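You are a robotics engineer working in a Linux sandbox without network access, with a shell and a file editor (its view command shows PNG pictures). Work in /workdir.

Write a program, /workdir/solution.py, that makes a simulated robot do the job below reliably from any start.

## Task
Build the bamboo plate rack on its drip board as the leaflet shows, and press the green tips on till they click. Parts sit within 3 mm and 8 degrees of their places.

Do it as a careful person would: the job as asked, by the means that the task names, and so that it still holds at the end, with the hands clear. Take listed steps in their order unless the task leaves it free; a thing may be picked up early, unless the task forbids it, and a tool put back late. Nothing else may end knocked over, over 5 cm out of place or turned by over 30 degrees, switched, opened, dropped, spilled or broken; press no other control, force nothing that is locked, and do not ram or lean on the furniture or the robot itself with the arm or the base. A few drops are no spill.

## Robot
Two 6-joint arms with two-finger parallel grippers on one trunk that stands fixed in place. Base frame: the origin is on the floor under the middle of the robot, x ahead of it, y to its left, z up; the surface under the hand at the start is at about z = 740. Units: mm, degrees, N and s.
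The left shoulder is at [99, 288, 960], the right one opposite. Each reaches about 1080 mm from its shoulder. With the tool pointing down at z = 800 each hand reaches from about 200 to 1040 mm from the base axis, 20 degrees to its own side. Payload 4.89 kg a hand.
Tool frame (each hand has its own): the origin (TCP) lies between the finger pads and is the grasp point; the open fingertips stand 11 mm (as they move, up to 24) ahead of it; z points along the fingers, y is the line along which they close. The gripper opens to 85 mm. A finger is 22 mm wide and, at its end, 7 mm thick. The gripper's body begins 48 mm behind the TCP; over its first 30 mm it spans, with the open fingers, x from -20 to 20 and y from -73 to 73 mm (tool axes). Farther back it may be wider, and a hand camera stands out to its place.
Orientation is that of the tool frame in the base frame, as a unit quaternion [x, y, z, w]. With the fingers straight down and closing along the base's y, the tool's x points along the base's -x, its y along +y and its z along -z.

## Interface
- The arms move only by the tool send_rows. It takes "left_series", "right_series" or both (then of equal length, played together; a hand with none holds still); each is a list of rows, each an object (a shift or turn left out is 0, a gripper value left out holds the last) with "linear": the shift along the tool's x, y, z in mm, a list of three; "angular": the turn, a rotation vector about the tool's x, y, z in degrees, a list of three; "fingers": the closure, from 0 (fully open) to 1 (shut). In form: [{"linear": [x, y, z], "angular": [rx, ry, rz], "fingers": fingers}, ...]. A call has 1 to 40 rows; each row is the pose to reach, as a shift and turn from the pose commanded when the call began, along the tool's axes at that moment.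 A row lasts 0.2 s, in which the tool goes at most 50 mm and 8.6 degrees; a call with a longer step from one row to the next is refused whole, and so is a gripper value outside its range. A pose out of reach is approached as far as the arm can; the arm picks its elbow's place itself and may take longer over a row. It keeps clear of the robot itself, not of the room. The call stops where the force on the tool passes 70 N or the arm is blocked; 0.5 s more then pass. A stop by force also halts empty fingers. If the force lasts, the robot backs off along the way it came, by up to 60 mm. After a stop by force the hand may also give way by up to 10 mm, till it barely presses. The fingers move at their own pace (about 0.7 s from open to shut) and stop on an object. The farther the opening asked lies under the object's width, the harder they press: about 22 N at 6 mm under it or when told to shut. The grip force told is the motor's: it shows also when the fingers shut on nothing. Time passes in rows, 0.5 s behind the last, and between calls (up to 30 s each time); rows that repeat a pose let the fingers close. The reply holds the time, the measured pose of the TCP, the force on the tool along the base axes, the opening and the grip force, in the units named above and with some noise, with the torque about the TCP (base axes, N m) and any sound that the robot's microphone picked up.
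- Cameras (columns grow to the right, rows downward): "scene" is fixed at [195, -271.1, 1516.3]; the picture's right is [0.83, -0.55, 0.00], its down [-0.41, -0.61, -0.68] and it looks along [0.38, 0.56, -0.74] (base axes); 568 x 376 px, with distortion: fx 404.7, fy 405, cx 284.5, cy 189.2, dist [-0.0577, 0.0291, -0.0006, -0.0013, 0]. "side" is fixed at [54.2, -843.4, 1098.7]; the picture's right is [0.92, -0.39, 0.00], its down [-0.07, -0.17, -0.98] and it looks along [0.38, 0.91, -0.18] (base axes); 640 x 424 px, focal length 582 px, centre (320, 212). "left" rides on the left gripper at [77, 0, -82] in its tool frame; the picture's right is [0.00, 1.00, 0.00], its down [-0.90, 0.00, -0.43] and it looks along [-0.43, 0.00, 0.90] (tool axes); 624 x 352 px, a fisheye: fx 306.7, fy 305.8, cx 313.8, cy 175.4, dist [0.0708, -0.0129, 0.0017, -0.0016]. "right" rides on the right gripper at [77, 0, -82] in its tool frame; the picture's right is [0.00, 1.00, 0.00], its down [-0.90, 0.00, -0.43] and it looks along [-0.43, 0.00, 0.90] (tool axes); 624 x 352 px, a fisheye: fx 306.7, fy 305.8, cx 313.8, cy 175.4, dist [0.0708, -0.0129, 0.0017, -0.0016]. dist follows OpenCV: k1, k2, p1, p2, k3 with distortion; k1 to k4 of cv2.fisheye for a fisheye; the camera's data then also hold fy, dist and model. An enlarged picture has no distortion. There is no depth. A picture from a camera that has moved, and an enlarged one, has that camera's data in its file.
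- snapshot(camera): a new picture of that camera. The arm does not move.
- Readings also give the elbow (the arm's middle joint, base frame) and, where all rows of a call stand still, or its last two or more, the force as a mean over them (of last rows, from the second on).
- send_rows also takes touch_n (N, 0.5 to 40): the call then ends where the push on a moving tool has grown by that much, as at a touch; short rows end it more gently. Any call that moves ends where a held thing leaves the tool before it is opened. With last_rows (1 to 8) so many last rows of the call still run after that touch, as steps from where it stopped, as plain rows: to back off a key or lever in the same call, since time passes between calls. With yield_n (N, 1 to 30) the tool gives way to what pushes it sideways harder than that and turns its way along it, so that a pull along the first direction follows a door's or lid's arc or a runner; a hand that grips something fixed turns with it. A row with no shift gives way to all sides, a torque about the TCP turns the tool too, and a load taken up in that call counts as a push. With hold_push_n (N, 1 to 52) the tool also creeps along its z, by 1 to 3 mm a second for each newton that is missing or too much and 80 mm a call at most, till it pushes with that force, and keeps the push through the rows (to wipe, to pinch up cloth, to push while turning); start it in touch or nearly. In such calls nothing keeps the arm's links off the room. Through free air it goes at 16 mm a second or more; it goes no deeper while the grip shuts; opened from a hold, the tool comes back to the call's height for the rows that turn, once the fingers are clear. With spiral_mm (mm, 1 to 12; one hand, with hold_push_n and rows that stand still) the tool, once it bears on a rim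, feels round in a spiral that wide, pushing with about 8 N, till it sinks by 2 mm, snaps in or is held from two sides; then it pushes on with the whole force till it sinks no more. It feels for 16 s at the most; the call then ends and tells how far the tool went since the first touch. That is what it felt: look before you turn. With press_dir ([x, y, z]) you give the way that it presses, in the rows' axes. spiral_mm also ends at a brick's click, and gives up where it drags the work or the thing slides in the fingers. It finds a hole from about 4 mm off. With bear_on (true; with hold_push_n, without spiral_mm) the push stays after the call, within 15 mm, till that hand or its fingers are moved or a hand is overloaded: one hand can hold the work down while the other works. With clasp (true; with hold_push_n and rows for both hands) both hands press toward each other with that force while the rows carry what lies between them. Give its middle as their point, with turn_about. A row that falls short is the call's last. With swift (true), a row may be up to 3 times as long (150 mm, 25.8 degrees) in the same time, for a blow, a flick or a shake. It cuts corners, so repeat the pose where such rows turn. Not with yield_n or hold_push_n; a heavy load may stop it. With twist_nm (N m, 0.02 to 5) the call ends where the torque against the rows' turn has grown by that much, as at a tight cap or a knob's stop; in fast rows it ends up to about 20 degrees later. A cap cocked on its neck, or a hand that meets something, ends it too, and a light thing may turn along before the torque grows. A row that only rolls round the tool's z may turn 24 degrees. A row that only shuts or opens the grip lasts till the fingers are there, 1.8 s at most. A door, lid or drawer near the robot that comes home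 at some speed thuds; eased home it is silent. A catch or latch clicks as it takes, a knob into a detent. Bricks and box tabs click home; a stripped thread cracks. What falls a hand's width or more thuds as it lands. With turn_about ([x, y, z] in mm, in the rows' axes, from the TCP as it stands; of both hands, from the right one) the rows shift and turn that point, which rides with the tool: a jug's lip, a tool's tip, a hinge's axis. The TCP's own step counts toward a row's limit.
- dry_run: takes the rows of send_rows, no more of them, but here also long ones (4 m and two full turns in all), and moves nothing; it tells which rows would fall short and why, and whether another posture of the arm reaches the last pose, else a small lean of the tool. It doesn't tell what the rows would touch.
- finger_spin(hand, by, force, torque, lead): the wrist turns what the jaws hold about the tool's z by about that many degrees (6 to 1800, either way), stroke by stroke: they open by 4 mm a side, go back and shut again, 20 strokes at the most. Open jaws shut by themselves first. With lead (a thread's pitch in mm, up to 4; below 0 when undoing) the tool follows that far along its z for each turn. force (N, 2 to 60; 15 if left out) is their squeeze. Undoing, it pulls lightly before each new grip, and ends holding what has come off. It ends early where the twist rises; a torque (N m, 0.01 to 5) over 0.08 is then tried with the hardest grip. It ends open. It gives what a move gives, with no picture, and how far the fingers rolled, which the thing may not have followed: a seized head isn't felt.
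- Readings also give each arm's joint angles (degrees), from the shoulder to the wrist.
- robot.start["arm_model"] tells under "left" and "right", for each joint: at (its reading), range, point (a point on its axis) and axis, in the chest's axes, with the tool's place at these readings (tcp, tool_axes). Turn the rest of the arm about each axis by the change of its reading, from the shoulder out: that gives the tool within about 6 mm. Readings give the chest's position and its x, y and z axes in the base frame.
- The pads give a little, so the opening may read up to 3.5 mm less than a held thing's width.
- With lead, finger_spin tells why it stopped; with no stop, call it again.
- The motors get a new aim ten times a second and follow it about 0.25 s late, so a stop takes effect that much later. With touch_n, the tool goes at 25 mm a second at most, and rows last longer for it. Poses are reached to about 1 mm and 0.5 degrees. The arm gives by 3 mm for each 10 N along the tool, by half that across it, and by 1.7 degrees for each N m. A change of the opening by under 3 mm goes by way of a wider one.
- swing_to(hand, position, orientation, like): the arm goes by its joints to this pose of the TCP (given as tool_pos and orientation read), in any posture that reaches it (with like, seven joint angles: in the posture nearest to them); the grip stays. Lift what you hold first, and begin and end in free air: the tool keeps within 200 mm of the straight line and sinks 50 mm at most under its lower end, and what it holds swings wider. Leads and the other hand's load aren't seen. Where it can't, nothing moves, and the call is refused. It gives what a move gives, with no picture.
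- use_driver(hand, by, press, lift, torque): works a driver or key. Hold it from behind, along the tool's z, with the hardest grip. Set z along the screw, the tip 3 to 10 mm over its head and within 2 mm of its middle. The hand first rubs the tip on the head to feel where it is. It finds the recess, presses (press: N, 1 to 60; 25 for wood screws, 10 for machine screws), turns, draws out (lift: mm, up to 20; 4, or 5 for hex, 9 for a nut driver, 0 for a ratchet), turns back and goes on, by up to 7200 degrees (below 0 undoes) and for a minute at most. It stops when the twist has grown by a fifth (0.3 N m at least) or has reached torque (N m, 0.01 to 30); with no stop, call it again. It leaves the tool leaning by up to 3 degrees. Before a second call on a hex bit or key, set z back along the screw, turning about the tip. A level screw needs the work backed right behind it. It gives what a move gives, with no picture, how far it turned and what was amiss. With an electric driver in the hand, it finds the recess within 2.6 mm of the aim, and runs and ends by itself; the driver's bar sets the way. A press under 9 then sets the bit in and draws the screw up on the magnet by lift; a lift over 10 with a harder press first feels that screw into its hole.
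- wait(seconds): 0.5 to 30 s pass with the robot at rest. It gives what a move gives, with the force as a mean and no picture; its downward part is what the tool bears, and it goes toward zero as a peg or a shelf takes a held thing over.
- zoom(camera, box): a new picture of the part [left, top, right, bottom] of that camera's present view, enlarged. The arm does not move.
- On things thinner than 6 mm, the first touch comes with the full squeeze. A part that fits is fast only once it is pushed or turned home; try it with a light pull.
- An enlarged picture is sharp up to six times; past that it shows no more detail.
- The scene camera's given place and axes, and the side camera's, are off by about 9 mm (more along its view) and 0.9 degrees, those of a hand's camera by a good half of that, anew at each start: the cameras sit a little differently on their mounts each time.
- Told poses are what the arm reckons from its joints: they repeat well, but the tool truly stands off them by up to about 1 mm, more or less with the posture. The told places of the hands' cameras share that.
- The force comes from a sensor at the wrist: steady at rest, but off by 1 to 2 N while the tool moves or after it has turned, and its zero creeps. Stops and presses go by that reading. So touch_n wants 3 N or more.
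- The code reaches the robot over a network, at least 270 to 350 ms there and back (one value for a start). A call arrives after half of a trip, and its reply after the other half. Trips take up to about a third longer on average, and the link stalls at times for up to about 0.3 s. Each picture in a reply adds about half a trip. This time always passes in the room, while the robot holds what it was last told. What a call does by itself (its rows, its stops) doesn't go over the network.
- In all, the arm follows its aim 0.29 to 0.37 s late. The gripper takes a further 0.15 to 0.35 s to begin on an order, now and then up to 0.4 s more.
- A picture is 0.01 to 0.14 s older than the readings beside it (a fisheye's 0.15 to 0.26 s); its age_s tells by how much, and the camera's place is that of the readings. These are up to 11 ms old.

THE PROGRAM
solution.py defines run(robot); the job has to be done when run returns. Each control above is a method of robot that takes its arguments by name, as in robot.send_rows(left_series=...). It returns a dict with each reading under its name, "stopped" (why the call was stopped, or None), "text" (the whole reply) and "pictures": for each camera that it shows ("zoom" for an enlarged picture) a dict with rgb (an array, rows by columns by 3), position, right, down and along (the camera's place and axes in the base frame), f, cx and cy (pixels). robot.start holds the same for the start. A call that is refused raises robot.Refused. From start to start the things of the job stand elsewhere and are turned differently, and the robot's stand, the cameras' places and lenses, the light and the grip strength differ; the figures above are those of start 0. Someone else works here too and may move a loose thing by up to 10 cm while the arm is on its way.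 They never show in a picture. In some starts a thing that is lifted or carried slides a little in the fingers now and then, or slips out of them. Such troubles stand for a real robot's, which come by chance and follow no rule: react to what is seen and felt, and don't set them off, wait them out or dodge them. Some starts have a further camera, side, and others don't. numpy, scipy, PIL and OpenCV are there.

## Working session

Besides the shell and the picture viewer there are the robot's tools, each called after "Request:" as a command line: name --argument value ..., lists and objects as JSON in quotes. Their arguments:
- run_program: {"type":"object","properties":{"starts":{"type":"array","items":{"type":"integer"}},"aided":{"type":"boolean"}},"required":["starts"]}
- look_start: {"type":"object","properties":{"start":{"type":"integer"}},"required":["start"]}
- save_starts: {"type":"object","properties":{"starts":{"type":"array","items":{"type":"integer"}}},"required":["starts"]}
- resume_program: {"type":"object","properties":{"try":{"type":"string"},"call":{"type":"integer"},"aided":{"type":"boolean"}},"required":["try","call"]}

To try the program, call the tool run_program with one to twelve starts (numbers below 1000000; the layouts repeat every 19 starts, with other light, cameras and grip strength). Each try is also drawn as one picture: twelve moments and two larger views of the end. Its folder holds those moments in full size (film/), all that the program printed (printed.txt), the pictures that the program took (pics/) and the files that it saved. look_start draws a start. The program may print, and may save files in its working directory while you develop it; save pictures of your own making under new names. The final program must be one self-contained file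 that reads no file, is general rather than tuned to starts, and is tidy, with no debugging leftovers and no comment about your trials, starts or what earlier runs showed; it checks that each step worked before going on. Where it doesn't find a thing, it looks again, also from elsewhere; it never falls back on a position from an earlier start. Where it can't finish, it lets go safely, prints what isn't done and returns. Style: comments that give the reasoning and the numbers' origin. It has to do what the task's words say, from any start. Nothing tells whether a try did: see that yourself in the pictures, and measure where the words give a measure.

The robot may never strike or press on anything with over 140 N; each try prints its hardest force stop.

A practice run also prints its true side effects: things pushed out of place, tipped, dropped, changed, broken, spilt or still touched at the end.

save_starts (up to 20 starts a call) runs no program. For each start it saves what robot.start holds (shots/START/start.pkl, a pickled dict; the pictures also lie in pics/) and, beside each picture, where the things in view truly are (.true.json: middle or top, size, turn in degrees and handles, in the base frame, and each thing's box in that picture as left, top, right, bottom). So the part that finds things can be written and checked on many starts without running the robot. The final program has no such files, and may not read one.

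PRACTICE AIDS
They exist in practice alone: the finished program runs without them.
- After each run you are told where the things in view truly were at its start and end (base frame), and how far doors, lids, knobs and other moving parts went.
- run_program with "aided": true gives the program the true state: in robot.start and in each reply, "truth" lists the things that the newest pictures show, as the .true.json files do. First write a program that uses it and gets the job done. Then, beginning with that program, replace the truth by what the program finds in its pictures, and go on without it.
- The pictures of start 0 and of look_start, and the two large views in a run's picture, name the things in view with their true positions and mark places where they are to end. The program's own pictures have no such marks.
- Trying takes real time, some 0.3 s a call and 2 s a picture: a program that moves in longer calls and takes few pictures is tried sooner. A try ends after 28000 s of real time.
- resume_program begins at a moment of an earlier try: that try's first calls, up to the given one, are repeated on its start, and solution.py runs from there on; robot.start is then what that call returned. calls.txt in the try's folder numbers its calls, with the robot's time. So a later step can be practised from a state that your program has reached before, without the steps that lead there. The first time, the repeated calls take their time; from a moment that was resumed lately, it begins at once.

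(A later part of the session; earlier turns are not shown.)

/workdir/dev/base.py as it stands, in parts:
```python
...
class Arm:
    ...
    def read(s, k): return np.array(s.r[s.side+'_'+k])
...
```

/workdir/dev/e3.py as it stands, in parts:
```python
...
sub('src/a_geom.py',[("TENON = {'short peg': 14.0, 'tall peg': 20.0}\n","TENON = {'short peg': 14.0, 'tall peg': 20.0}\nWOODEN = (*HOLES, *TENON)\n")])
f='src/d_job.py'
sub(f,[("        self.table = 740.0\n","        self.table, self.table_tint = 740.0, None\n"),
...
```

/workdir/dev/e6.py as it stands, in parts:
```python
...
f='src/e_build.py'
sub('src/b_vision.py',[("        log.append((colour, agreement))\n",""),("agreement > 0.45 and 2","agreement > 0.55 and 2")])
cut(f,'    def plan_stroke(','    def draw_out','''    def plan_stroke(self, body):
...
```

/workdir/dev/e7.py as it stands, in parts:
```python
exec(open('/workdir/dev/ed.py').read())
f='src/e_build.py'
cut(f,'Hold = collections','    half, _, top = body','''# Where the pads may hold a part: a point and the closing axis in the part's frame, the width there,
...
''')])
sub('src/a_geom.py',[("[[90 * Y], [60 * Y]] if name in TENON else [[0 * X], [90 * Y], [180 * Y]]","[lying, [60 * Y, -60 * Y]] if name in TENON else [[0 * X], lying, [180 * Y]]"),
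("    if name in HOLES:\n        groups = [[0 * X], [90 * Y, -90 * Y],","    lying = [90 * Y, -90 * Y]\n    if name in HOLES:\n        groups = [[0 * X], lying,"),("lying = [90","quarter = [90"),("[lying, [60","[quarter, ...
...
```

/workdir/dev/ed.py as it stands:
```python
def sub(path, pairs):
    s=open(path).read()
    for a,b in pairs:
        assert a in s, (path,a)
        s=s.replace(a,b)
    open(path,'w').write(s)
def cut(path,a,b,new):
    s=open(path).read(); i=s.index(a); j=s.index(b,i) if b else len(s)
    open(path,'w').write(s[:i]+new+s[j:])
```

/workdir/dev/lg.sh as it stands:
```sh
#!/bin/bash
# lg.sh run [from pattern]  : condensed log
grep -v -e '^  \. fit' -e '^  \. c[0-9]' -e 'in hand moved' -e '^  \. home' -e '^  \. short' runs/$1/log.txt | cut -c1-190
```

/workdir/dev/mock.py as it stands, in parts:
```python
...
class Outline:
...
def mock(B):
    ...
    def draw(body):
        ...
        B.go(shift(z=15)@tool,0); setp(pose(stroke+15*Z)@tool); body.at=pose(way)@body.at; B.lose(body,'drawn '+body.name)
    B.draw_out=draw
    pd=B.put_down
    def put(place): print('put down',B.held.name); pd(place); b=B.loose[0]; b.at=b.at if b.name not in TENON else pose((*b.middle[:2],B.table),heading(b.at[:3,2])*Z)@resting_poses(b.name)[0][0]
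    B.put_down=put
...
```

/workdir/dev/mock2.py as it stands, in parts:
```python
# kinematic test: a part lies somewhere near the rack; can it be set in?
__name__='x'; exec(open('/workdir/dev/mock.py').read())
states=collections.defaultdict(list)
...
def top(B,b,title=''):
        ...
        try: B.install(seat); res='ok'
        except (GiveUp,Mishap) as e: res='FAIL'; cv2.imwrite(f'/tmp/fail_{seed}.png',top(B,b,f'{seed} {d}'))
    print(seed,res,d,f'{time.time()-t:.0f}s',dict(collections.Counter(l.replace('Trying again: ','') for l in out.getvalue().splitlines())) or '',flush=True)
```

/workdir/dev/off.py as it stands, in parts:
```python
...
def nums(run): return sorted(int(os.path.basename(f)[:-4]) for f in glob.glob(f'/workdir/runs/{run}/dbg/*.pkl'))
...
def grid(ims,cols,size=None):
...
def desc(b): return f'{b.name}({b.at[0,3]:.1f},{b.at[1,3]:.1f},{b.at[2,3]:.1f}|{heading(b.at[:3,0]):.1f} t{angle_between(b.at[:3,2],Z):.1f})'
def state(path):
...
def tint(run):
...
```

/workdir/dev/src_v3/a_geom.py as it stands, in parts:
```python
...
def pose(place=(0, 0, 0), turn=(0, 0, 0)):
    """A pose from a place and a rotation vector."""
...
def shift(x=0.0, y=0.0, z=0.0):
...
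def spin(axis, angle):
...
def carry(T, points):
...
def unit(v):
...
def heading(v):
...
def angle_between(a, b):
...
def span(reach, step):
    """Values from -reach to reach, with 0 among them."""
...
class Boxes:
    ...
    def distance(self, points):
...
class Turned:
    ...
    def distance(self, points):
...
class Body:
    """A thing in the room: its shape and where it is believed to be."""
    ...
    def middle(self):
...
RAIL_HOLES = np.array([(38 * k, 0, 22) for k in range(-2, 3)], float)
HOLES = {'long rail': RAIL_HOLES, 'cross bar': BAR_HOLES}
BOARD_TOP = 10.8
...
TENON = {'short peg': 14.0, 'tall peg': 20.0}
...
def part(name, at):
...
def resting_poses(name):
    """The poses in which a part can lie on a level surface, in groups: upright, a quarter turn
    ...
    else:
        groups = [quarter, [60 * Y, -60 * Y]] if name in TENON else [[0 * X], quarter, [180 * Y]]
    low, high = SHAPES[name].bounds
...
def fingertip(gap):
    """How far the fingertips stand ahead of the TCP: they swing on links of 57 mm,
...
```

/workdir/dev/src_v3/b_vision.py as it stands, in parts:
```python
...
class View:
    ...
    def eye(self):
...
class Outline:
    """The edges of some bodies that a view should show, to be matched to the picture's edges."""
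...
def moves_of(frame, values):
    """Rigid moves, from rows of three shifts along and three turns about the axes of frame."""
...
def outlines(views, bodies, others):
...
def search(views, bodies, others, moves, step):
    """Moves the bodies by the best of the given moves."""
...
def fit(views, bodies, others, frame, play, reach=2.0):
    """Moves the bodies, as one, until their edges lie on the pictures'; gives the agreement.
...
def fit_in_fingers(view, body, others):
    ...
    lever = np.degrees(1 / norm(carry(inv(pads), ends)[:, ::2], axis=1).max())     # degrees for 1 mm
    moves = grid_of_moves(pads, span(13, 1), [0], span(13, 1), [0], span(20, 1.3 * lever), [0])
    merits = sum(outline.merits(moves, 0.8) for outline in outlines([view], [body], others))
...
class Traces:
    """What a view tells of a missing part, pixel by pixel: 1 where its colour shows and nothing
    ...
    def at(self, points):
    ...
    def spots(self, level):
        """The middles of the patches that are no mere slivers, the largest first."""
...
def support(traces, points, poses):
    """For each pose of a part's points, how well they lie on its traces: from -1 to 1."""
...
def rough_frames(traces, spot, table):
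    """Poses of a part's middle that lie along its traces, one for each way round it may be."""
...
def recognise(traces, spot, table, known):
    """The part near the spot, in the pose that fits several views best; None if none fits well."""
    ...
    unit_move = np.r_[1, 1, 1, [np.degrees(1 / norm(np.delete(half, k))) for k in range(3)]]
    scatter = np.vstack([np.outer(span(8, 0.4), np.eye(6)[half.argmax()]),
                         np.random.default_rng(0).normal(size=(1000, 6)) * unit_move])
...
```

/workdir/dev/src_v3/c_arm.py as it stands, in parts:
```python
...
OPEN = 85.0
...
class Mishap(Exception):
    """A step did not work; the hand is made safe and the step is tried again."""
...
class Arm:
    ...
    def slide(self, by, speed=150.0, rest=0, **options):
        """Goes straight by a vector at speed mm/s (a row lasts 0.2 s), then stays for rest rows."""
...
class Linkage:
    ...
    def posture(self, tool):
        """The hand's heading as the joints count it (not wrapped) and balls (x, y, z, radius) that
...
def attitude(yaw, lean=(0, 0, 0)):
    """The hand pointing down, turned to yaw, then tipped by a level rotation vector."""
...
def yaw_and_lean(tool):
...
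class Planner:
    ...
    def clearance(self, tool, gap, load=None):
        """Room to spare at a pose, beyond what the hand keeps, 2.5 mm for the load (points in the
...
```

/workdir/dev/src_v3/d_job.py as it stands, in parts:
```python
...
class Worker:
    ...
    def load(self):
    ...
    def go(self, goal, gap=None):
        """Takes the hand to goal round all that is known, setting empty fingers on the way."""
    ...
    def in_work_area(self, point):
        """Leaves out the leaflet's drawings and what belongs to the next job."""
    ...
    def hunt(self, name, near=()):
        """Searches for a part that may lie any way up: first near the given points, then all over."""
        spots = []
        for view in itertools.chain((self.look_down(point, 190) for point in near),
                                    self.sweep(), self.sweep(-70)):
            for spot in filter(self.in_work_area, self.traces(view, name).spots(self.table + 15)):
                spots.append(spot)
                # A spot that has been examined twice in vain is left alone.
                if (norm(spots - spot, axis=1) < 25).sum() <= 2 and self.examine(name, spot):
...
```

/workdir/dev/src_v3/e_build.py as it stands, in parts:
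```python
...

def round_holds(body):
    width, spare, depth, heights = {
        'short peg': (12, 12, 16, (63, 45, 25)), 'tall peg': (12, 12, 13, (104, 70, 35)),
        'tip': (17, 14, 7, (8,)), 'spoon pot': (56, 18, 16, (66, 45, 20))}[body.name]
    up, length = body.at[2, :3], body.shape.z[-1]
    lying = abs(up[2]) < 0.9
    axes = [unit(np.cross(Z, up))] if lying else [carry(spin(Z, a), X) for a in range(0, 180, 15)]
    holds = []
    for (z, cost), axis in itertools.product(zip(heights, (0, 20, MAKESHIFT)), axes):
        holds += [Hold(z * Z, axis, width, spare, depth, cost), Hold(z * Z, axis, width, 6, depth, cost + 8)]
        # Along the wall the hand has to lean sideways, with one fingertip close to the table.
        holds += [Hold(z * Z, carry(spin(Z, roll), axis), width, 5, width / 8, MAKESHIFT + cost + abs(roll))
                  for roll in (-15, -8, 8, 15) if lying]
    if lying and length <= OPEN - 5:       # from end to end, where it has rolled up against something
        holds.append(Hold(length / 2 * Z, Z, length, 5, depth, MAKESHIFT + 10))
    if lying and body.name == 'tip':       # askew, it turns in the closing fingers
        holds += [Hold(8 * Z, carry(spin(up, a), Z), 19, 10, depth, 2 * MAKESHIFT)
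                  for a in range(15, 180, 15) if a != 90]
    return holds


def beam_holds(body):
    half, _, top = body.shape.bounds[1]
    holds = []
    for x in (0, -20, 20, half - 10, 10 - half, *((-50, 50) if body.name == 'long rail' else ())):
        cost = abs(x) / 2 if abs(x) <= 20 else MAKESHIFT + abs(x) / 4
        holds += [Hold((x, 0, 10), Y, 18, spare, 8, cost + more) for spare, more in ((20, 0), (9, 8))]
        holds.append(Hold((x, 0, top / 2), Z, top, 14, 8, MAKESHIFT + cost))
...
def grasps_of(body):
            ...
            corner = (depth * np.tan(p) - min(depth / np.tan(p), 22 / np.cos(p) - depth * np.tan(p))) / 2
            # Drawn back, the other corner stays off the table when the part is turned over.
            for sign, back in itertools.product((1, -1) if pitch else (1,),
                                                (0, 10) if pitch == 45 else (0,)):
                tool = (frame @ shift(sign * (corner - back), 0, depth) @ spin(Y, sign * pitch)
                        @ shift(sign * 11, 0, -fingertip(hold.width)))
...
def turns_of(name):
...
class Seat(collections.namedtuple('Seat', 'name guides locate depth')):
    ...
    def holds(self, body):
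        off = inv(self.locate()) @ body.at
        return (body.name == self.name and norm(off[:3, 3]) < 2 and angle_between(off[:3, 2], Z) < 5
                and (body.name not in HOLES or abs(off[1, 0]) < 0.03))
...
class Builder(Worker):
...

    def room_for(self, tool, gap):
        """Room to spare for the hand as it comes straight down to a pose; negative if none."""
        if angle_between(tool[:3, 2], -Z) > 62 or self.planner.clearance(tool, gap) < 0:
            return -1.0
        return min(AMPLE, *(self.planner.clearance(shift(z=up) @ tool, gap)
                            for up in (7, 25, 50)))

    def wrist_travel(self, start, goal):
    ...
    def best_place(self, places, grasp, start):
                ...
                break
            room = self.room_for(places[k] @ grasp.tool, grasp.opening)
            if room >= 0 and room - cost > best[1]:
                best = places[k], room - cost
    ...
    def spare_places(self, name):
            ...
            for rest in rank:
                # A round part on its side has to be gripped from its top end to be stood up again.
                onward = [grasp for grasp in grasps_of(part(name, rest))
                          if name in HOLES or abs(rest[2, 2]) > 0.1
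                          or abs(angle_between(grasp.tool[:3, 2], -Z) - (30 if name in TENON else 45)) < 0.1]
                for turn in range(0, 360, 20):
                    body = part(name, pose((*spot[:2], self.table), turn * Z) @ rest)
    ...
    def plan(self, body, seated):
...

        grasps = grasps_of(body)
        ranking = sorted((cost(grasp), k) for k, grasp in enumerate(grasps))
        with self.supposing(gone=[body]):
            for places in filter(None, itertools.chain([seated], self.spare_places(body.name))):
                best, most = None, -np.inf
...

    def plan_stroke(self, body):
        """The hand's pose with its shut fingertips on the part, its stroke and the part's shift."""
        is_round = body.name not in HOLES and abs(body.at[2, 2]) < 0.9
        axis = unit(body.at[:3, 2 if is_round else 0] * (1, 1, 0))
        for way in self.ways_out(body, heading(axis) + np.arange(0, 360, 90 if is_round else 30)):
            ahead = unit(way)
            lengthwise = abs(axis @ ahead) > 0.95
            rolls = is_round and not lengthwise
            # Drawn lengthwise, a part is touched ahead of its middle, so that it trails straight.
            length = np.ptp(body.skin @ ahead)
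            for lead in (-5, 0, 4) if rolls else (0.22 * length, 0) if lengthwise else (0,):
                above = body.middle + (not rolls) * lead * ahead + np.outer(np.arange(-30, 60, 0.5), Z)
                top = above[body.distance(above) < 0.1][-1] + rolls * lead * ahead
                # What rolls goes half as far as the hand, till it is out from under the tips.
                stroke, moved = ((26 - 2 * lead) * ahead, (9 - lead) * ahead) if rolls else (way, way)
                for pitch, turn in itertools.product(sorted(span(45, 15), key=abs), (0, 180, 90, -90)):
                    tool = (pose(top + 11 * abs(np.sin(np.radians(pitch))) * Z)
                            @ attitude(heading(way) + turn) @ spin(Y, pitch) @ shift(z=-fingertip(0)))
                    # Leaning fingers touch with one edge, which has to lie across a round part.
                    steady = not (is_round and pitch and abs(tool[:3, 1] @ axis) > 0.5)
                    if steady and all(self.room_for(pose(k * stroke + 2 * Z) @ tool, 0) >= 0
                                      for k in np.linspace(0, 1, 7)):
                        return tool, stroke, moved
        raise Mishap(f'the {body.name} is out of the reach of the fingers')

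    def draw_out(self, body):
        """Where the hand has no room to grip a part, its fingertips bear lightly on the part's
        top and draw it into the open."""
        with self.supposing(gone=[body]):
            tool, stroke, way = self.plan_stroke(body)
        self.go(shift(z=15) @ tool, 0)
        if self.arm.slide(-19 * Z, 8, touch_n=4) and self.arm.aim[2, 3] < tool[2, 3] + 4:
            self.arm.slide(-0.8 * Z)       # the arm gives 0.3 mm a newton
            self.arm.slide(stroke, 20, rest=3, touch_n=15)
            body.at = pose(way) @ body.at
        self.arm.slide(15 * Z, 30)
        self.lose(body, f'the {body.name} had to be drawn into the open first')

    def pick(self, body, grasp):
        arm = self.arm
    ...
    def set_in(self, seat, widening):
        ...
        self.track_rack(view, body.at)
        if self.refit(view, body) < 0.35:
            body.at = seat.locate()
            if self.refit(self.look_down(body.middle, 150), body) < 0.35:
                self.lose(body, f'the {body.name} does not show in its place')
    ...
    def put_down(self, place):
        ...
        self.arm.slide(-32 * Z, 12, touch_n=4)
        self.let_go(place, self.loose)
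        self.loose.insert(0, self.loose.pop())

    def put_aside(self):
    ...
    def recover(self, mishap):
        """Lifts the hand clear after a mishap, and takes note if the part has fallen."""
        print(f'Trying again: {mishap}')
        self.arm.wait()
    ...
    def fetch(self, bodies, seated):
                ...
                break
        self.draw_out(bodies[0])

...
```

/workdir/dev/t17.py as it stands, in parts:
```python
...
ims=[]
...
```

```bash
cd /workdir
python3 - <<'E'
exec(open('dev/ed.py').read())
p='src/e_build.py'
cut(p,'def round_holds(body):','def beam_holds(body):','''def round_holds(body):
    width, spare, depth, heights = {
        'short peg': (12, 12, 16, (63, 45)), 'tall peg': (12, 12, 13, (104, 70)),
        'tip': (17, 14, 7, (8,)), 'spoon pot': (56, 18, 16, (66, 45, 20))}[body.name]
    up, length = body.at[2, :3], body.shape.z[-1]
    lying = abs(up[2]) < 0.9
    costs = dict(zip(heights, (0, 20, MAKESHIFT)))
    if lying and body.name in TENON:
        costs |= {z: MAKESHIFT + abs(z - length / 2) / 8
                  for z in np.arange(TENON[body.name] + 6, length - 9, 10) + 0.5}
    axes = [unit(np.cross(Z, up))] if lying else [carry(spin(Z, a), X) for a in range(0, 180, 15)]
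    holds = []
    for (z, cost), axis in itertools.product(costs.items(), axes):
        holds += [Hold(z * Z, axis, width, spare, depth, cost),
                  Hold(z * Z, axis, width, 6, depth, cost + 8)]
        # Close beside something the hand has to lean sideways, and grips only just under the waist.
        holds += [Hold(z * Z, carry(spin(Z, roll), axis), width, 5, 1 + width / 10,
                       2 * MAKESHIFT + cost + abs(roll)) for roll in (-15, -8, 0, 8, 15) if lying]
    if lying and length <= OPEN - 5:       # from end to end
        holds.append(Hold(length / 2 * Z, Z, length, 5, depth, MAKESHIFT + 10))
    if lying and body.name == 'tip':       # askew, it turns in the closing fingers
        holds += [Hold(8 * Z, carry(spin(up, a), Z), 19, 10, depth, 2 * MAKESHIFT)
                  for a in range(15, 180, 15) if a != 90]
    return holds


''')
sub(p,[('''            # Drawn back, the other corner stays off the table when the part is turned over.
            for sign, back in itertools.product((1, -1) if pitch else (1,),
                                                (0, 10) if pitch == 45 else (0,)):
''','''            # Drawn back, the other corner stays off what is beside a tip, and off the table when
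            # a part is turned over.
            backs = (0, 10) if pitch == 45 else (0, 7) if body.name == 'tip' else (0,)
            for sign, back in itertools.product((1, -1), backs):
'''),
('''                # A round part on its side has to be gripped from its top end to be stood up again.
                onward = [grasp for grasp in grasps_of(part(name, rest))
                          if name in HOLES or abs(rest[2, 2]) > 0.1
                          or abs(angle_between(grasp.tool[:3, 2], -Z) - (30 if name in TENON else 45)) < 0.1]
''','''                # A quarter turn from upright, it has to be gripped aslant from its top to be righted.
                slant = 30 if name in TENON else 45
                onward = [grasp for grasp in grasps_of(part(name, rest)) if grasp.firm and (
                    abs(rest[2, 0]) < 0.99 or abs(angle_between(grasp.tool[:3, 2], -Z) - slant) < 0.1)]
'''),
('''        self.let_go(place, self.loose)
        self.loose.insert(0, self.loose.pop())
''','''        body = self.let_go(place, self.loose)
        self.loose.insert(0, self.loose.pop())
        if 0.1 < abs(place[2, 2]) < 0.9:       # let go aslant, it falls over
            self.forget(body)
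            self.lost.append(body)
'''),
])
cut(p,'    def plan_stroke(self, body):','    def pick(self, body, grasp):','''    def plan_stroke(self, body):
        """The pose of the shut fingers behind a part or on it, their stroke and the part's shift."""
        rolls = body.name not in HOLES and abs(body.at[2, 2]) < 0.9
        axis, skin = unit(body.at[:3, 2 if rolls else 0] * (1, 1, 0)), body.skin
        angles = np.arange(0, 360, 90 if rolls or body.name in HOLES else 30)
        for way in self.ways_out(body, heading(axis) + angles):
            ahead = unit(way)
            rear = skin[skin @ ahead < (skin @ ahead).min() + 8]
            behind = body.middle + (((rear - body.middle) @ ahead).min() - 15) * ahead
            behind[2] = rear[:, 2].min() + 4
            touches = [(behind + aside * np.cross(Z, ahead), way + 8 * ahead, way) for aside in (0, -6, 6)]
            if rolls and abs(axis @ ahead) < 0.1:
                # Rolled from above, it goes half as far as the hand, till it is out from under the tips.
                touches += [(body.middle + body.shape.r.max() * Z + lead * ahead, (26 - 2 * lead) * ahead,
                             (9 - lead) * ahead) for lead in (-5, 0, 4)]
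            for (point, stroke, moved), pitch, turn in itertools.product(
                    touches, sorted(span(45, 15), key=abs), (0, 180, 90, -90)):
                tool = (pose(point + 11 * abs(np.sin(np.radians(pitch))) * Z)
                        @ attitude(heading(way) + turn) @ spin(Y, pitch) @ shift(z=-fingertip(0)))
                if all(self.room_for(pose(k * stroke + 2 * Z) @ tool, 0) >= 0 for k in np.linspace(0, 1, 7)):
                    return tool, stroke, moved
        raise Mishap(f'the {body.name} is out of the reach of the fingers')

    def push_out(self, body):
        """Where the hand has no room to grip a part, its fingertips push or roll it into the open."""
        with self.supposing(gone=[body]):
            tool, stroke, way = self.plan_stroke(body)
        rise = self.rise(body, tool)
        self.go(shift(z=rise) @ tool, 0)
        self.arm.slide(-(rise + 2) * Z, 12, touch_n=4)
        if self.arm.aim[2, 3] < tool[2, 3] + 4:
            self.arm.slide(stroke - 0.5 * Z, 20, rest=3, touch_n=10)
            body.at = pose(way) @ body.at
        self.arm.slide(15 * Z, 30)
        self.lose(body, f'the {body.name} had to be pushed into the open first')

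''')
sub(p,[('self.draw_out(bodies[0])','self.push_out(bodies[0])')])
sub('dev/mock.py',[('B.draw_out=draw','B.push_out=draw'),
("pd(place); b=B.loose[0]; b.at","pd(place); b=(B.lost or B.loose)[0]; b.at")])
sub('src/a_geom.py',[('[60 * Y, -60 * Y]','[60 * Y, -60 * Y, 54 * Y, -54 * Y]')])
E
cat > dev/mock3.py <<'E'
# kinematic test: a beam fell on its way, any way up
__name__='x'; import sys; av=sys.argv; sys.argv=av[:1]; exec(open('/workdir/dev/mock2.py').read())
def seat_b(B,n):
    _,ring,*pins=B.rack[:6]
    if n<2: pair=pins[2*n:2*n+2]; return Seat('cross bar', pair, lambda: pair[0].at @ shift(y=17) @ spin(Z, 90), 9)
    bars=B.rack[6:8]
    def loc(side):
        a,b=(carry(bar.at,(side*42,0,0)) for bar in bars); return pose((a+b)/2,heading(b-a)*Z)
    side=sorted((-1,1),key=lambda s:-loc(s)[0,3])[n-2]
    return Seat('long rail',bars,lambda:loc(side),20)
def case3(seed):
    r=np.random.default_rng(seed); n=int(r.integers(0,4)); f=states[n][r.integers(len(states[n]))]
    B=state(f); seat=seat_b(B,n); old=[b for b in B.loose if b.name==seat.name]; B.forget(old[0])
    for b in old[1:]: B.loose.remove(b)
    R=resting_poses(seat.name); rest=(R[0]+R[2])[r.integers(4)]
    while True:
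        u=r.random(); xy=u*seat.locate()[:2,3]+(1-u)*old[0].at[:2,3]+r.normal(size=2)*35
        z=B.table+(10.8 if B.rack[0].distance(np.array([[*xy,B.table+5]]))[0]<0 else 0)
        b=part(seat.name,pose((*xy,z),r.uniform(0,360)*Z)@rest); s=carry(b.at,b.shape.skin(3)); s=s[s[:,2]>z+3]
        if min(o.distance(s).min() for o in B.bodies)>.5 and B.in_work_area(b.middle): break
    B.loose.insert(0,b); B.bodies.append(b)
    return B,seat,b
for seed in (range(int(av[1]),int(av[2])) if len(av)==3 else map(int,av[1].split(',')) if len(av)==2 else ()):
    B,seat,b=case3(seed); mock(B); t=time.time(); out=io.StringIO(); d=desc(b); n=[0]; b0=part(b.name,b.at.copy())
    rec=B.recover
    def rc(m):
        rec(m)
        if 'reach' in str(m): raise GiveUp('x')
    B.recover=rc
    with contextlib.redirect_stdout(out):
        try: B.install(seat); res='ok'
        except (GiveUp,Mishap) as e: res='FAIL'; cv2.imwrite(f'/tmp/fail_{seed}.png',top(B,b0,f'{seed} {d}'))
    print(seed,res,d,f'{time.time()-t:.0f}s',dict(collections.Counter(l.replace('Trying again: ','') for l in out.getvalue().splitlines())) or '',flush=True)
E
export OMP_NUM_THREADS=1; rm -f /tmp/fail_*
(timeout 550 python3 dev/mock2.py 0 30 > /tmp/m2.txt 2>&1 &) ; timeout 550 python3 dev/mock3.py 100 130 > /tmp/m3.txt 2>&1; cat /tmp/m3.txt; grep -e FAIL -e drawn -e Error /tmp/m2.txt; wc -l /tmp/m2.txt
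```

```text
100 ok long rail(618.5,280.8,750.4|-150.8 t0.0) 1s 
101 ok cross bar(725.9,215.0,759.7|-27.8 t90.0) 16s {'put down cross bar': 2}
102 ok cross bar(777.2,325.3,759.3|167.0 t90.0) 14s {'put down cross bar': 2}
103 ok long rail(557.5,302.2,739.5|37.3 t0.0) 1s 
104 ok long rail(551.8,250.8,748.6|-62.9 t90.0) 17s {'put down long rail': 2}
105 ok cross bar(697.1,305.2,771.0|178.0 t180.0) 14s {'put down cross bar': 2}
106 ok long rail(595.1,272.9,759.7|143.7 t90.0) 19s {'put down long rail': 2}
107 ok cross bar(479.5,433.2,760.2|20.0 t180.0) 10s {'put down cross bar': 2}
108 ok cross bar(453.7,486.1,759.6|27.3 t180.0) 25s {'put down cross bar': 3}
109 ok long rail(634.2,291.4,760.0|39.4 t90.0) 19s {'put down long rail': 2}
110 ok long rail(653.3,245.3,758.9|-16.7 t90.0) 19s {'put down long rail': 2}
111 ok cross bar(854.3,312.9,759.3|71.1 t90.0) 18s {'put down cross bar': 2}
112 ok cross bar(695.7,318.0,770.8|178.7 t180.0) 15s {'put down cross bar': 2}
113 ok cross bar(591.0,329.5,770.8|120.7 t180.0) 21s {'put down cross bar': 2}
114 ok cross bar(746.0,341.4,770.3|-56.4 t180.0) 19s {'put down cross bar': 2}
115 ok long rail(749.2,303.8,750.3|42.4 t0.0) 1s 
116 ok cross bar(710.4,444.7,759.3|-144.6 t90.0) 13s {'put down cross bar': 2}
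117 ok cross bar(741.8,353.6,758.9|-43.0 t90.0) 9s {'put down cross bar': 2}
118 ok cross bar(520.0,482.4,748.1|153.6 t90.0) 8s {'put down cross bar': 2}
119 ok cross bar(694.3,219.9,759.7|8.6 t90.0) 17s {'put down cross bar': 2}
120 ok cross bar(702.9,501.0,739.6|-157.5 t0.0) 1s 
121 FAIL cross bar(692.4,414.2,749.2|10.8 t90.0) 4s {'the cross bar is out of the reach of the fingers': 1}
122 ok long rail(479.8,347.0,739.6|50.9 t0.0) 1s 
123 ok cross bar(534.0,447.4,749.2|-67.6 t90.0) 11s {'put down cross bar': 2}
124 ok long rail(512.8,180.0,762.2|125.6 t180.0) 23s {'put down long rail': 2}
125 ok cross bar(642.6,232.8,750.4|42.8 t0.0) 1s 
126 ok cross bar(840.3,476.3,739.9|37.0 t0.0) 3s {'put down cross bar': 1}
127 ok long rail(734.8,256.0,759.7|17.1 t90.0) 15s {'put down long rail': 2}
128 ok long rail(727.8,304.6,760.0|-162.2 t90.0) 15s {'put down long rail': 2}
129 ok long rail(569.8,250.9,740.0|66.6 t0.0) 1s 
0 FAIL tip(619.2,436.4,739.6|5.9 t0.0) 42s {'the tip is out of the reach of the fingers': 1}
6 FAIL tall peg(722.4,456.2,746.2|18.6 t90.0) 13s {'the tall peg is out of the reach of the fingers': 1}
9 FAIL tall peg(668.5,527.2,745.6|-6.0 t90.0) 19s {'the tall peg is out of the reach of the fingers': 1}
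14 ok short peg(758.1,209.8,745.6|-91.3 t90.0) 16s {'drawn short peg': 1}
26 FAIL tip(454.3,441.8,748.2|-103.4 t90.0) 10s {'the tip is out of the reach of the fingers': 1}
30 /tmp/m2.txt
```

```bash
cd /workdir && python3 dev/tile.py /tmp/b.png 5 280 /tmp/fail_*.png
```

```text
(no output)
```

View /tmp/b.png

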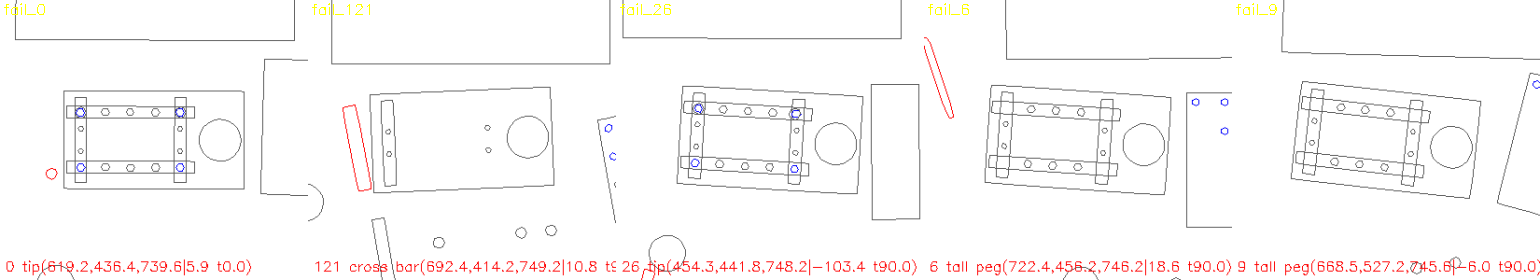

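```bash
cd /workdir && python3 - <<'E'
exec(open('dev/ed.py').read())
p='src/e_build.py'
sub(p,[("backs = (0, 10) if pitch == 45 else (0, 7) if body.name == 'tip' else (0,)","backs = (0, 10) if pitch == 45 else (0, 7) if pitch == 60 or body.name == 'tip' else (0,)"),
('''        grasps = grasps_of(body)
        ranking''','''        grasps = grasps_of(body)
        if body.name in HOLES and body.at[2, 2] < 0.9:     # those of an upright beam may fit it too
            grasps += grasps_of(part(body.name, np.eye(4)))
        ranking'''),
('''    def room_for(self, tool, gap):
        """Room to spare for the hand as it comes straight down to a pose; negative if none."""
        if angle_between(tool[:3, 2], -Z) > 62 or self.planner.clearance(tool, gap) < 0:
            return -1.0
        return min(AMPLE, *(self.planner.clearance(shift(z=up) @ tool, gap)
                            for up in (7, 25, 50)))
''','''    def room_for(self, tool, gap, grace=0.0):
        """Room to spare for the hand as it comes straight down to a pose; negative if none."""
        if angle_between(tool[:3, 2], -Z) > 62 + grace or self.planner.clearance(tool, gap) < -grace:
            return -1.0
        return min(AMPLE, *(self.planner.clearance(shift(z=up) @ tool, gap) + grace
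                            for up in (7, 25, 50)))
'''),
('''            room = self.room_for(places[k] @ grasp.tool, grasp.opening)
''','''            # A part is never held quite as planned; that may use up some of the margins.
            room = self.room_for(places[k] @ grasp.tool, grasp.opening, 1.5 if self.held else 0.0)
'''),
('''        return (body.name == self.name and norm(off[:3, 3]) < 2''','''        # Whether a tip has snapped on cannot be seen.
        return (body.name == self.name != 'tip' and norm(off[:3, 3]) < 2'''),
('''        if self.refit(view, body) < 0.35:
            body.at = seat.locate()
''','''        if self.refit(view, body) < 0.35 and body.name != 'tip':       # a tip's snap is proof enough
            body.at = seat.locate()
'''),
])
sub('src/b_vision.py',[("span(13, 1), [0], span(13, 1), [0], span(20","span(13, 1), [0], range(-13, 27), [0], span(20")])
sub('src/d_job.py',[('''            for spot in filter(self.in_work_area, self.traces(view, name).spots(self.table + 15)):
                spots.append(spot)
''','''            for spot in self.traces(view, name).spots(self.table + 15):
                # A tip that shows in line with the top of a tall peg has come down on it.
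                spot = next((top for top in tops if angle_between(top - view.eye, spot - view.eye) < 3), spot)
                if not self.in_work_area(spot):
                    continue
                spots.append(spot)
'''),('''        spots = []
        for view in itertools.chain((self.look_down''','''        spots = []
        tops = [carry(peg.at, 130 * Z) for peg in self.rack if (name, peg.name) == ('tip', 'tall peg')]
        for view in itertools.chain((self.look_down''')])
E
cat > dev/t24.py <<'E'
# replay the examine calls of runs (new log format), compare with the truth
exec(open('/workdir/dev/off.py').read())
import re
def truth_of(v,name):
    t=v.d['truth']; t=t['things'] if isinstance(t,dict) else t
    return [x for x in t if x['name']==name]
for run in sys.argv[2:]:
    N=nums(run); seen=[]
    for l in open(f'runs/{run}/log.txt'):
        m=re.match(r'  \. examine ([a-z ]+) (\[.*?\]) call (\d+) (.*)',l)
        if not m or not re.search(sys.argv[1],m[1]+m[4]): continue
        name,spot,c=m[1],np.array(eval(m[2])),int(m[3])
        if sum(norm(spot-s)<25 for s in seen)>=2: continue
        seen.append(spot)
        vs=[load(run,k) for k in N if c-8<k<=c]; known=vs[0].bodies; t=time.time()
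        b=recognise([Traces(v,name,known,tint(run)) for v in vs],spot,vs[0].d['table'],known)
        T=[x for v in vs for x in truth_of(v,name)]; T=min(T,key=lambda x:norm(x['centre']-(b.middle if b else spot))) if T else None
        print(run[-3:],c,m[4][-22:],'->',b and desc(b),T and (T['centre'],T['tilt'],b and round(float(norm(T['centre']-b.middle)),1)),f'{time.time()-t:.0f}s',flush=True)
E
cat > dev/t25.py <<'E'
exec(open('/workdir/dev/off.py').read())
B=state(glob.glob('runs/020_start180/dbg/state_01_*')[0]); pins=B.rack[2:6]
seat=pins[2].at @ shift(y=17) @ spin(Z, 90); b=[x for x in B.loose if x.name=='cross bar'][0]
g,_=B.plan(b,[seat@t for t in turns_of('cross bar')])
for t in turns_of('cross bar'):
    tool=seat@t@g.tool; print(yaw_and_lean(tool),[round(B.planner.clearance(shift(z=u)@tool,g.opening),2) for u in (0,7,25,50)], B.planner.linkage.posture(tool) and B.planner.linkage.posture(tool)[0])
E
OMP_NUM_THREADS=1 python3 dev/t25.py;  OMP_NUM_THREADS=1 python3 dev/t24.py 'pot|pegFalse' 020_start171 020_start174 020_start176 020_start186
```

```text
(np.float64(177.5966108528151), array([ -1.26, -29.97,   0.  ])) [-inf, -inf, -inf, -inf] None
(np.float64(-2.4033891471849076), array([ 1.26, 29.97, -0.  ])) [np.float64(0.13), np.float64(2.23), np.float64(18.72), 20.0] -2.906496362255026
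171 585 .8,836.8|176.7 t179.9) -> spoon pot(663.2,235.7,836.8|16.9 t179.9) ([663.0, 236.0, 793.0], 0, 1.3) 34s
171 606 .4,836.3|126.7 t179.9) -> spoon pot(663.8,235.4,836.2|-63.0 t179.8) ([664.0, 236.0, 793.0], 0, 0.9) 25s
171 628 5.1,836.9|-2.4 t180.0) -> spoon pot(664.0,235.1,836.9|175.8 t180.0) ([664.0, 236.0, 793.0], 0, 1.7) 25s
171 691 .9,836.6|175.9 t179.9) -> spoon pot(663.7,234.9,836.6|-176.6 t179.9) ([664.0, 235.0, 793.0], 0, 1.1) 28s
174 356 False -> None ([655.0, 326.0, 778.0], 89, None) 4s
174 677 38.7,767.6|55.7 t89.3) -> spoon pot(222.0,338.7,767.6|57.7 t89.2) ([264.0, 334.0, 768.0], 90, 0.5) 28s
176 254 False -> short peg(707.9,299.0,752.2|-57.9 t70.1) ([714.0, 337.0, 767.0], 71, 1.5) 5s
186 262 False -> short peg(658.0,268.4,752.9|3.4 t67.0) ([694.0, 263.0, 770.0], 67, 1.5) 5s
```

```bash
cd /workdir && cat > dev/t26.py <<'E'
import sys
s=open('dev/t24.py').read().replace("import re\n","import re\nexec(open('src/b_vision.py').read().replace(\"        if apart and colour\",\"        print('     ',desc(body),round(colour,2),round(agreement,2),[len(Outline(view, [body], known).points) for view in views]) if agreement>.4 else 0\\n        if apart and colour\"))\n")
exec(s)
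E
export OMP_NUM_THREADS=1; python3 dev/t26.py 'pot.*(176.7|55.7)|pegFalse' 020_start171 020_start174 020_start176 020_start186; python3 dev/t17.py 020_start171 576 4; cp /tmp/b.png /tmp/b1.png;  python3 dev/t17.py 020_start174 347 4; cat > dev/two.py <<'E'
import cv2,numpy as np
a=cv2.imread('/tmp/b1.png');b=cv2.imread('/tmp/b.png')
f=lambda a:np.hstack([a[:420],a[420:,:420]])
cv2.imwrite('/tmp/b.png',cv2.resize(np.vstack([f(a),f(b)]),None,fx=.75,fy=.75,interpolation=cv2.INTER_AREA))
E
python3 dev/two.py
```

```text
      spoon pot(663.2,235.7,836.8|16.9 t179.9) 0.82 0.91 [104, 104, 104]
      spoon pot(663.2,235.7,751.9|-161.8 t0.0) 0.8 0.87 [164, 164, 164]
      spoon pot(663.2,235.7,751.9|-0.2 t0.0) 0.79 0.86 [164, 164, 164]
      spoon pot(663.2,235.7,836.8|-179.9 t179.9) 0.81 0.9 [104, 104, 104]
171 585 .8,836.8|176.7 t179.9) -> spoon pot(663.2,235.7,836.8|16.9 t179.9) ([663.0, 236.0, 793.0], 0, 1.3) 30s
      tall peg(718.4,359.5,776.3|-75.4 t87.4) 0.3 0.5 [131, 181, 135]
174 356 False -> None ([655.0, 326.0, 778.0], 89, None) 4s
      spoon pot(222.1,338.6,767.0|16.9 t89.2) 0.64 0.79 [195, 104, 195]
      spoon pot(306.2,330.0,767.4|98.7 t89.3) 0.66 0.72 [136, 104, 136]
      spoon pot(306.2,330.0,767.4|-103.8 t89.3) 0.63 0.73 [136, 104, 135]
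      spoon pot(222.0,338.7,767.0|57.7 t89.2) 0.65 0.79 [196, 104, 195]
174 677 38.7,767.6|55.7 t89.3) -> spoon pot(222.0,338.7,767.6|57.7 t89.2) ([264.0, 334.0, 768.0], 90, 0.5) 25s
      short peg(707.9,299.0,752.2|-57.9 t70.1) 0.48 0.91 [138, 140, 124]
176 254 False -> short peg(707.9,299.0,752.2|-57.9 t70.1) ([714.0, 337.0, 767.0], 71, 1.5) 6s
      short peg(658.0,268.4,752.9|3.4 t67.0) 0.46 0.82 [101, 133, 132]
      short peg(730.1,257.1,784.8|-172.8 t114.1) 0.32 0.58 [110, 171, 162]
186 262 False -> short peg(658.0,268.4,752.9|3.4 t67.0) ([694.0, 263.0, 770.0], 67, 1.5) 6s
```

View /tmp/b.png

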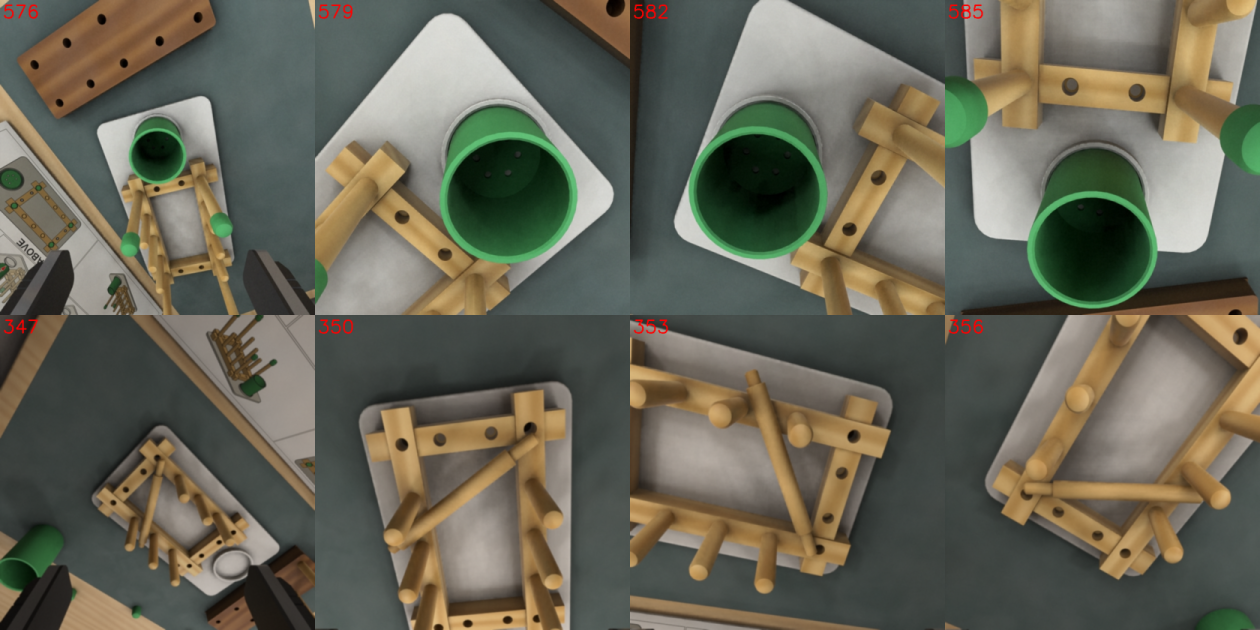

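```bash
cd /workdir && python3 - <<'E'
exec(open('dev/ed.py').read())
p='src/b_vision.py'
cut(p,"    scatter = np.vstack([np.outer(span(8, 0.4)",None,'''    lengthwise = np.outer(span(8, 0.3), np.eye(6)[half.argmax()])
    scatter = np.vstack([lengthwise, np.random.default_rng(0).normal(size=(1000, 6)) * unit_move])
    skin = shape.skin(half.min() / 1.5)
    best, most = None, 0.0
    for frame in rough_frames(traces, spot, table):
        body = Body(name, shape, frame @ inv(centre))
        for step, trials, pictures in ((2, 2 * scatter, cutouts), (1.2, 1.2 * scatter, cutouts),
                                       (0.7, 2.5 * lengthwise, views)):
            moves = moves_of(body.at @ centre, trials)
            edges = sum(outline.merits(moves, step) for outline in outlines(pictures, [body], known))
            merits = support(traces, skin, moves @ body.at) + edges / len(views)
            body.at = moves[merits.argmax()] @ body.at
            play = unit_move / 2 if pictures is views else 3 * unit_move
            fit(pictures, [body], known, body.at @ centre, play, 2 * step)
        colour = support(traces, skin, body.at[None])[0]
        if colour < 0.15 or any(other.distance(body.middle[None])[0] < 1
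                                for other in known if other.name != 'ring'):
            continue
        # The arm is off by up to 1 mm, differently in each view, so each view judges by itself.
        counts = np.array([len(Outline(view, [body], known).points) + 1 for view in views])
        agreement = np.average([fit([view], [copy.copy(body)], known, body.at @ centre, play, 1.2)
                                for view in views], weights=counts)
        # Each edge point that is met counts for a pose and each one missed against it: the pot's
        # mouth and a tip's hole tell which way up they are.
        merit = 2 * colour + (agreement - 0.5) * counts.sum() / 300
        if agreement > 0.55 and merit > most:
            best, most = body, merit
    return best and part(name, shift(z=np.clip(table - best.skin[:, 2].min(), 0, 1)) @ best.at)
''')
E
export OMP_NUM_THREADS=1; (timeout 570 python3 dev/t24.py '.' 020_start171 020_start174 020_start176 020_start184 020_start188 > /tmp/a.txt 2>&1 &); timeout 570 python3 dev/t24.py '.' 020_start178 020_start180 020_start186 > /tmp/b.txt 2>&1; sleep 20; cat /tmp/a.txt /tmp/b.txt | awk '{$3="";$4=($4=="->"?"F":""); print}' | cut -c1-110
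```

```text
171 109   -> cross bar(656.0,509.9,740.5|179.1 t0.3) ([656.0, 510.0, 750.0], 0, 0.5) 34s
171 154   -> None ([742.0, 357.0, 767.0], 38, None) 33s
171 253   -> short peg(564.4,102.6,750.9|17.2 t0.1) ([564.0, 103.0, 790.0], 0, 1.1) 4s
171 382   -> tall peg(694.9,97.5,744.5|148.1 t0.1) ([695.0, 98.0, 808.0], 0, 0.7) 6s
171 470   -> tall peg(415.2,220.0,746.0|-29.2 t89.8) ([448.0, 276.0, 746.0], 90, 1.0) 4s
171 585   -> spoon pot(663.2,235.7,751.9|-161.8 t0.0) ([663.0, 236.0, 793.0], 0, 1.4) 29s
171 606   -> spoon pot(664.0,235.6,751.3|-0.3 t0.2) ([664.0, 236.0, 793.0], 0, 1.0) 35s
171 628   -> spoon pot(664.0,235.2,752.0|-1.1 t0.1) ([664.0, 236.0, 793.0], 0, 1.7) 34s
171 691   -> spoon pot(663.9,234.9,751.6|-0.2 t0.1) ([664.0, 235.0, 793.0], 0, 1.2) 31s
174 95   -> long rail(465.4,262.7,740.0|93.3 t0.2) ([466.0, 263.0, 751.0], 0, 0.7) 35s
174 194   -> short peg(361.8,163.0,745.7|171.0 t89.9) ([355.0, 124.0, 746.0], 90, 0.5) 4s
174 254   -> short peg(588.4,107.4,757.2|179.3 t90.2) ([590.0, 147.0, 757.0], 90, 0.4) 4s
174 356  F tall peg(711.4,355.8,776.7|-71.2 t88.2) ([655.0, 326.0, 778.0], 89, 0.7) 4s
174 368   -> tall peg(711.4,355.9,777.4|119.1 t89.4) ([655.0, 326.0, 778.0], 89, 0.2) 5s
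174 455   -> tall peg(701.0,78.2,767.9|-28.4 t91.5) ([665.0, 131.0, 767.0], 91, 0.8) 5s
174 619   -> tip(601.9,337.1,751.4|-169.6 t0.7) None 16s
174 677   -> spoon pot(222.1,338.7,767.6|17.1 t89.2) ([264.0, 334.0, 768.0], 90, 0.5) 30s
176 122   -> long rail(655.8,238.8,768.4|-92.4 t11.9) ([658.0, 241.0, 780.0], 11, 1.6) 38s
176 194   -> short peg(567.6,81.7,748.0|-67.9 t0.4) ([569.0, 82.0, 790.0], 0, 2.3) 3s
176 235   -> short peg(707.7,299.2,752.6|112.0 t70.4) ([714.0, 337.0, 767.0], 71, 1.2) 4s
176 254  F short peg(707.9,299.0,752.3|-56.0 t70.2) ([714.0, 337.0, 767.0], 71, 1.5) 4s
176 347   -> short peg(718.1,261.2,752.5|153.2 t68.9) ([682.0, 266.0, 769.0], 69, 2.3) 4s
176 556   -> tip(705.7,14.8,739.0|-12.3 t0.3) None 13s
184 65   -> cross bar(560.2,550.9,739.6|-157.5 t0.1) ([561.0, 551.0, 750.0], 0, 0.9) 30s
184 209   -> short peg(682.9,156.6,756.6|-51.8 t90.3) ([712.0, 184.0, 757.0], 90, 0.6) 3s
184 343   -> tall peg(807.2,176.9,775.1|-147.6 t89.5) ([771.0, 229.0, 777.0], 90, 1.5) 4s
184 402   -> tall peg(743.9,317.1,757.2|-112.5 t73.5) ([747.0, 378.0, 776.0], 74, 0.8) 4s
184 476   -> tip(672.9,32.4,763.2|140.3 t0.0) None 13s
178 79   -> cross bar(772.2,471.9,740.6|-11.6 t0.3) ([772.0, 472.0, 750.0], 0, 0.7) 36s
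178 139   -> long rail(453.2,354.9,740.9|124.1 t1.7) ([453.0, 355.0, 751.0], 0, 1.1) 37s
178 181   -> short peg(846.5,287.5,746.2|158.7 t89.9) ([857.0, 326.0, 746.0], 90, 0.5) 4s
178 203   -> short peg(825.7,293.0,746.2|162.4 t90.0) ([837.0, 331.0, 746.0], 90, 0.7) 5s
178 570   -> short peg(704.0,37.9,750.5|64.2 t0.1) ([704.0, 38.0, 790.0], 0, 0.5) 4s
178 614   -> short peg(576.9,370.9,746.8|146.1 t90.0) ([555.0, 338.0, 746.0], 90, 0.9) 4s
178 694   -> tall peg(855.7,486.0,747.3|59.3 t90.4) ([800.0, 518.0, 746.0], 90, 1.0) 6s
178 748   -> tall peg(801.3,112.5,766.5|13.3 t90.6) ([756.0, 158.0, 766.0], 90, 0.6) 5s
178 791  F None None 0s
178 818  F None None 10s
178 830  F None None 12s
178 860  F None None 21s
178 1019   -> tip(563.2,223.6,748.7|-159.8 t90.1) None 16s
178 1102   -> tip(647.3,169.3,758.1|-76.1 t151.0) None 17s
178 1178  F None None 13s
178 1190  F None None 5s
178 1220   -> None None 20s
178 1237  F None None 4s
180 54   -> cross bar(747.4,462.1,740.4|-48.4 t0.3) ([747.0, 462.0, 750.0], 0, 0.5) 32s
180 259   -> short peg(615.5,3.3,750.2|153.4 t0.1) ([615.0, 3.0, 790.0], 0, 0.6) 5s
180 622   -> tip(494.8,371.9,740.5|2.9 t0.4) None 13s
180 663   -> tip(443.0,279.9,758.6|-8.1 t179.8) None 14s
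186 78   -> cross bar(690.7,330.0,749.8|173.4 t0.8) ([691.0, 330.0, 761.0], 0, 1.3) 29s
186 262  F short peg(658.0,268.4,752.9|3.4 t67.0) ([694.0, 263.0, 770.0], 67, 1.5) 4s
186 274   -> short peg(657.9,268.3,753.5|-141.7 t67.0) ([694.0, 263.0, 770.0], 67, 1.0) 5s
186 420   -> short peg(499.6,384.9,745.4|-11.9 t89.6) ([493.0, 346.0, 746.0], 90, 0.9) 5s
186 460   -> tall peg(763.1,359.3,755.1|176.7 t94.5) ([740.0, 419.0, 750.0], 95, 0.6) 6s
186 495   -> tall peg(499.5,270.4,745.8|9.2 t90.1) ([489.0, 333.0, 746.0], 90, 0.8) 5s
186 551   -> tall peg(712.5,-25.4,744.0|77.5 t0.0) ([713.0, -25.0, 808.0], 0, 0.7) 7s
186 595   -> tall peg(765.8,7.3,743.0|-159.1 t0.1) ([766.0, 7.0, 808.0], 0, 1.0) 7s
186 658  F None None 15s
186 685  F None None 17s
186 697  F None None 6s
186 727  F tip(751.5,377.0,814.8|-112.9 t73.3) None 16s
186 962  F None None 8s
186 992  F None None 16s
```

```bash
cd /workdir && cat > dev/t26.py <<'E'
import sys
s=open('dev/t24.py').read().replace("import re\n","import re\nexec(open('src/b_vision.py').read().replace(\"        if agreement > 0.55\",\"        print('     ',desc(body),round(colour,2),round(agreement,2),counts); C.append((merit,body))\\n        if agreement > 0.55\"))\nC=[]\n")
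exec(s)
b=max(C,key=lambda c:c[0])[1]
cv2.imwrite('/tmp/b.png',grid([draw(v,[[b]],known) for v in vs],3,520))
E
export OMP_NUM_THREADS=1; python3 dev/t26.py 'rail' 020_start171
```

```text
      long rail(737.2,387.2,738.5|74.3 t92.2) 0.57 0.27 [146 129 135]
      long rail(761.1,379.4,734.5|72.9 t93.2) 0.55 0.35 [118 140 115]
171 154 .1,758.8|-104.8 t38.0) -> None ([742.0, 357.0, 767.0], 38, None) 26s
```

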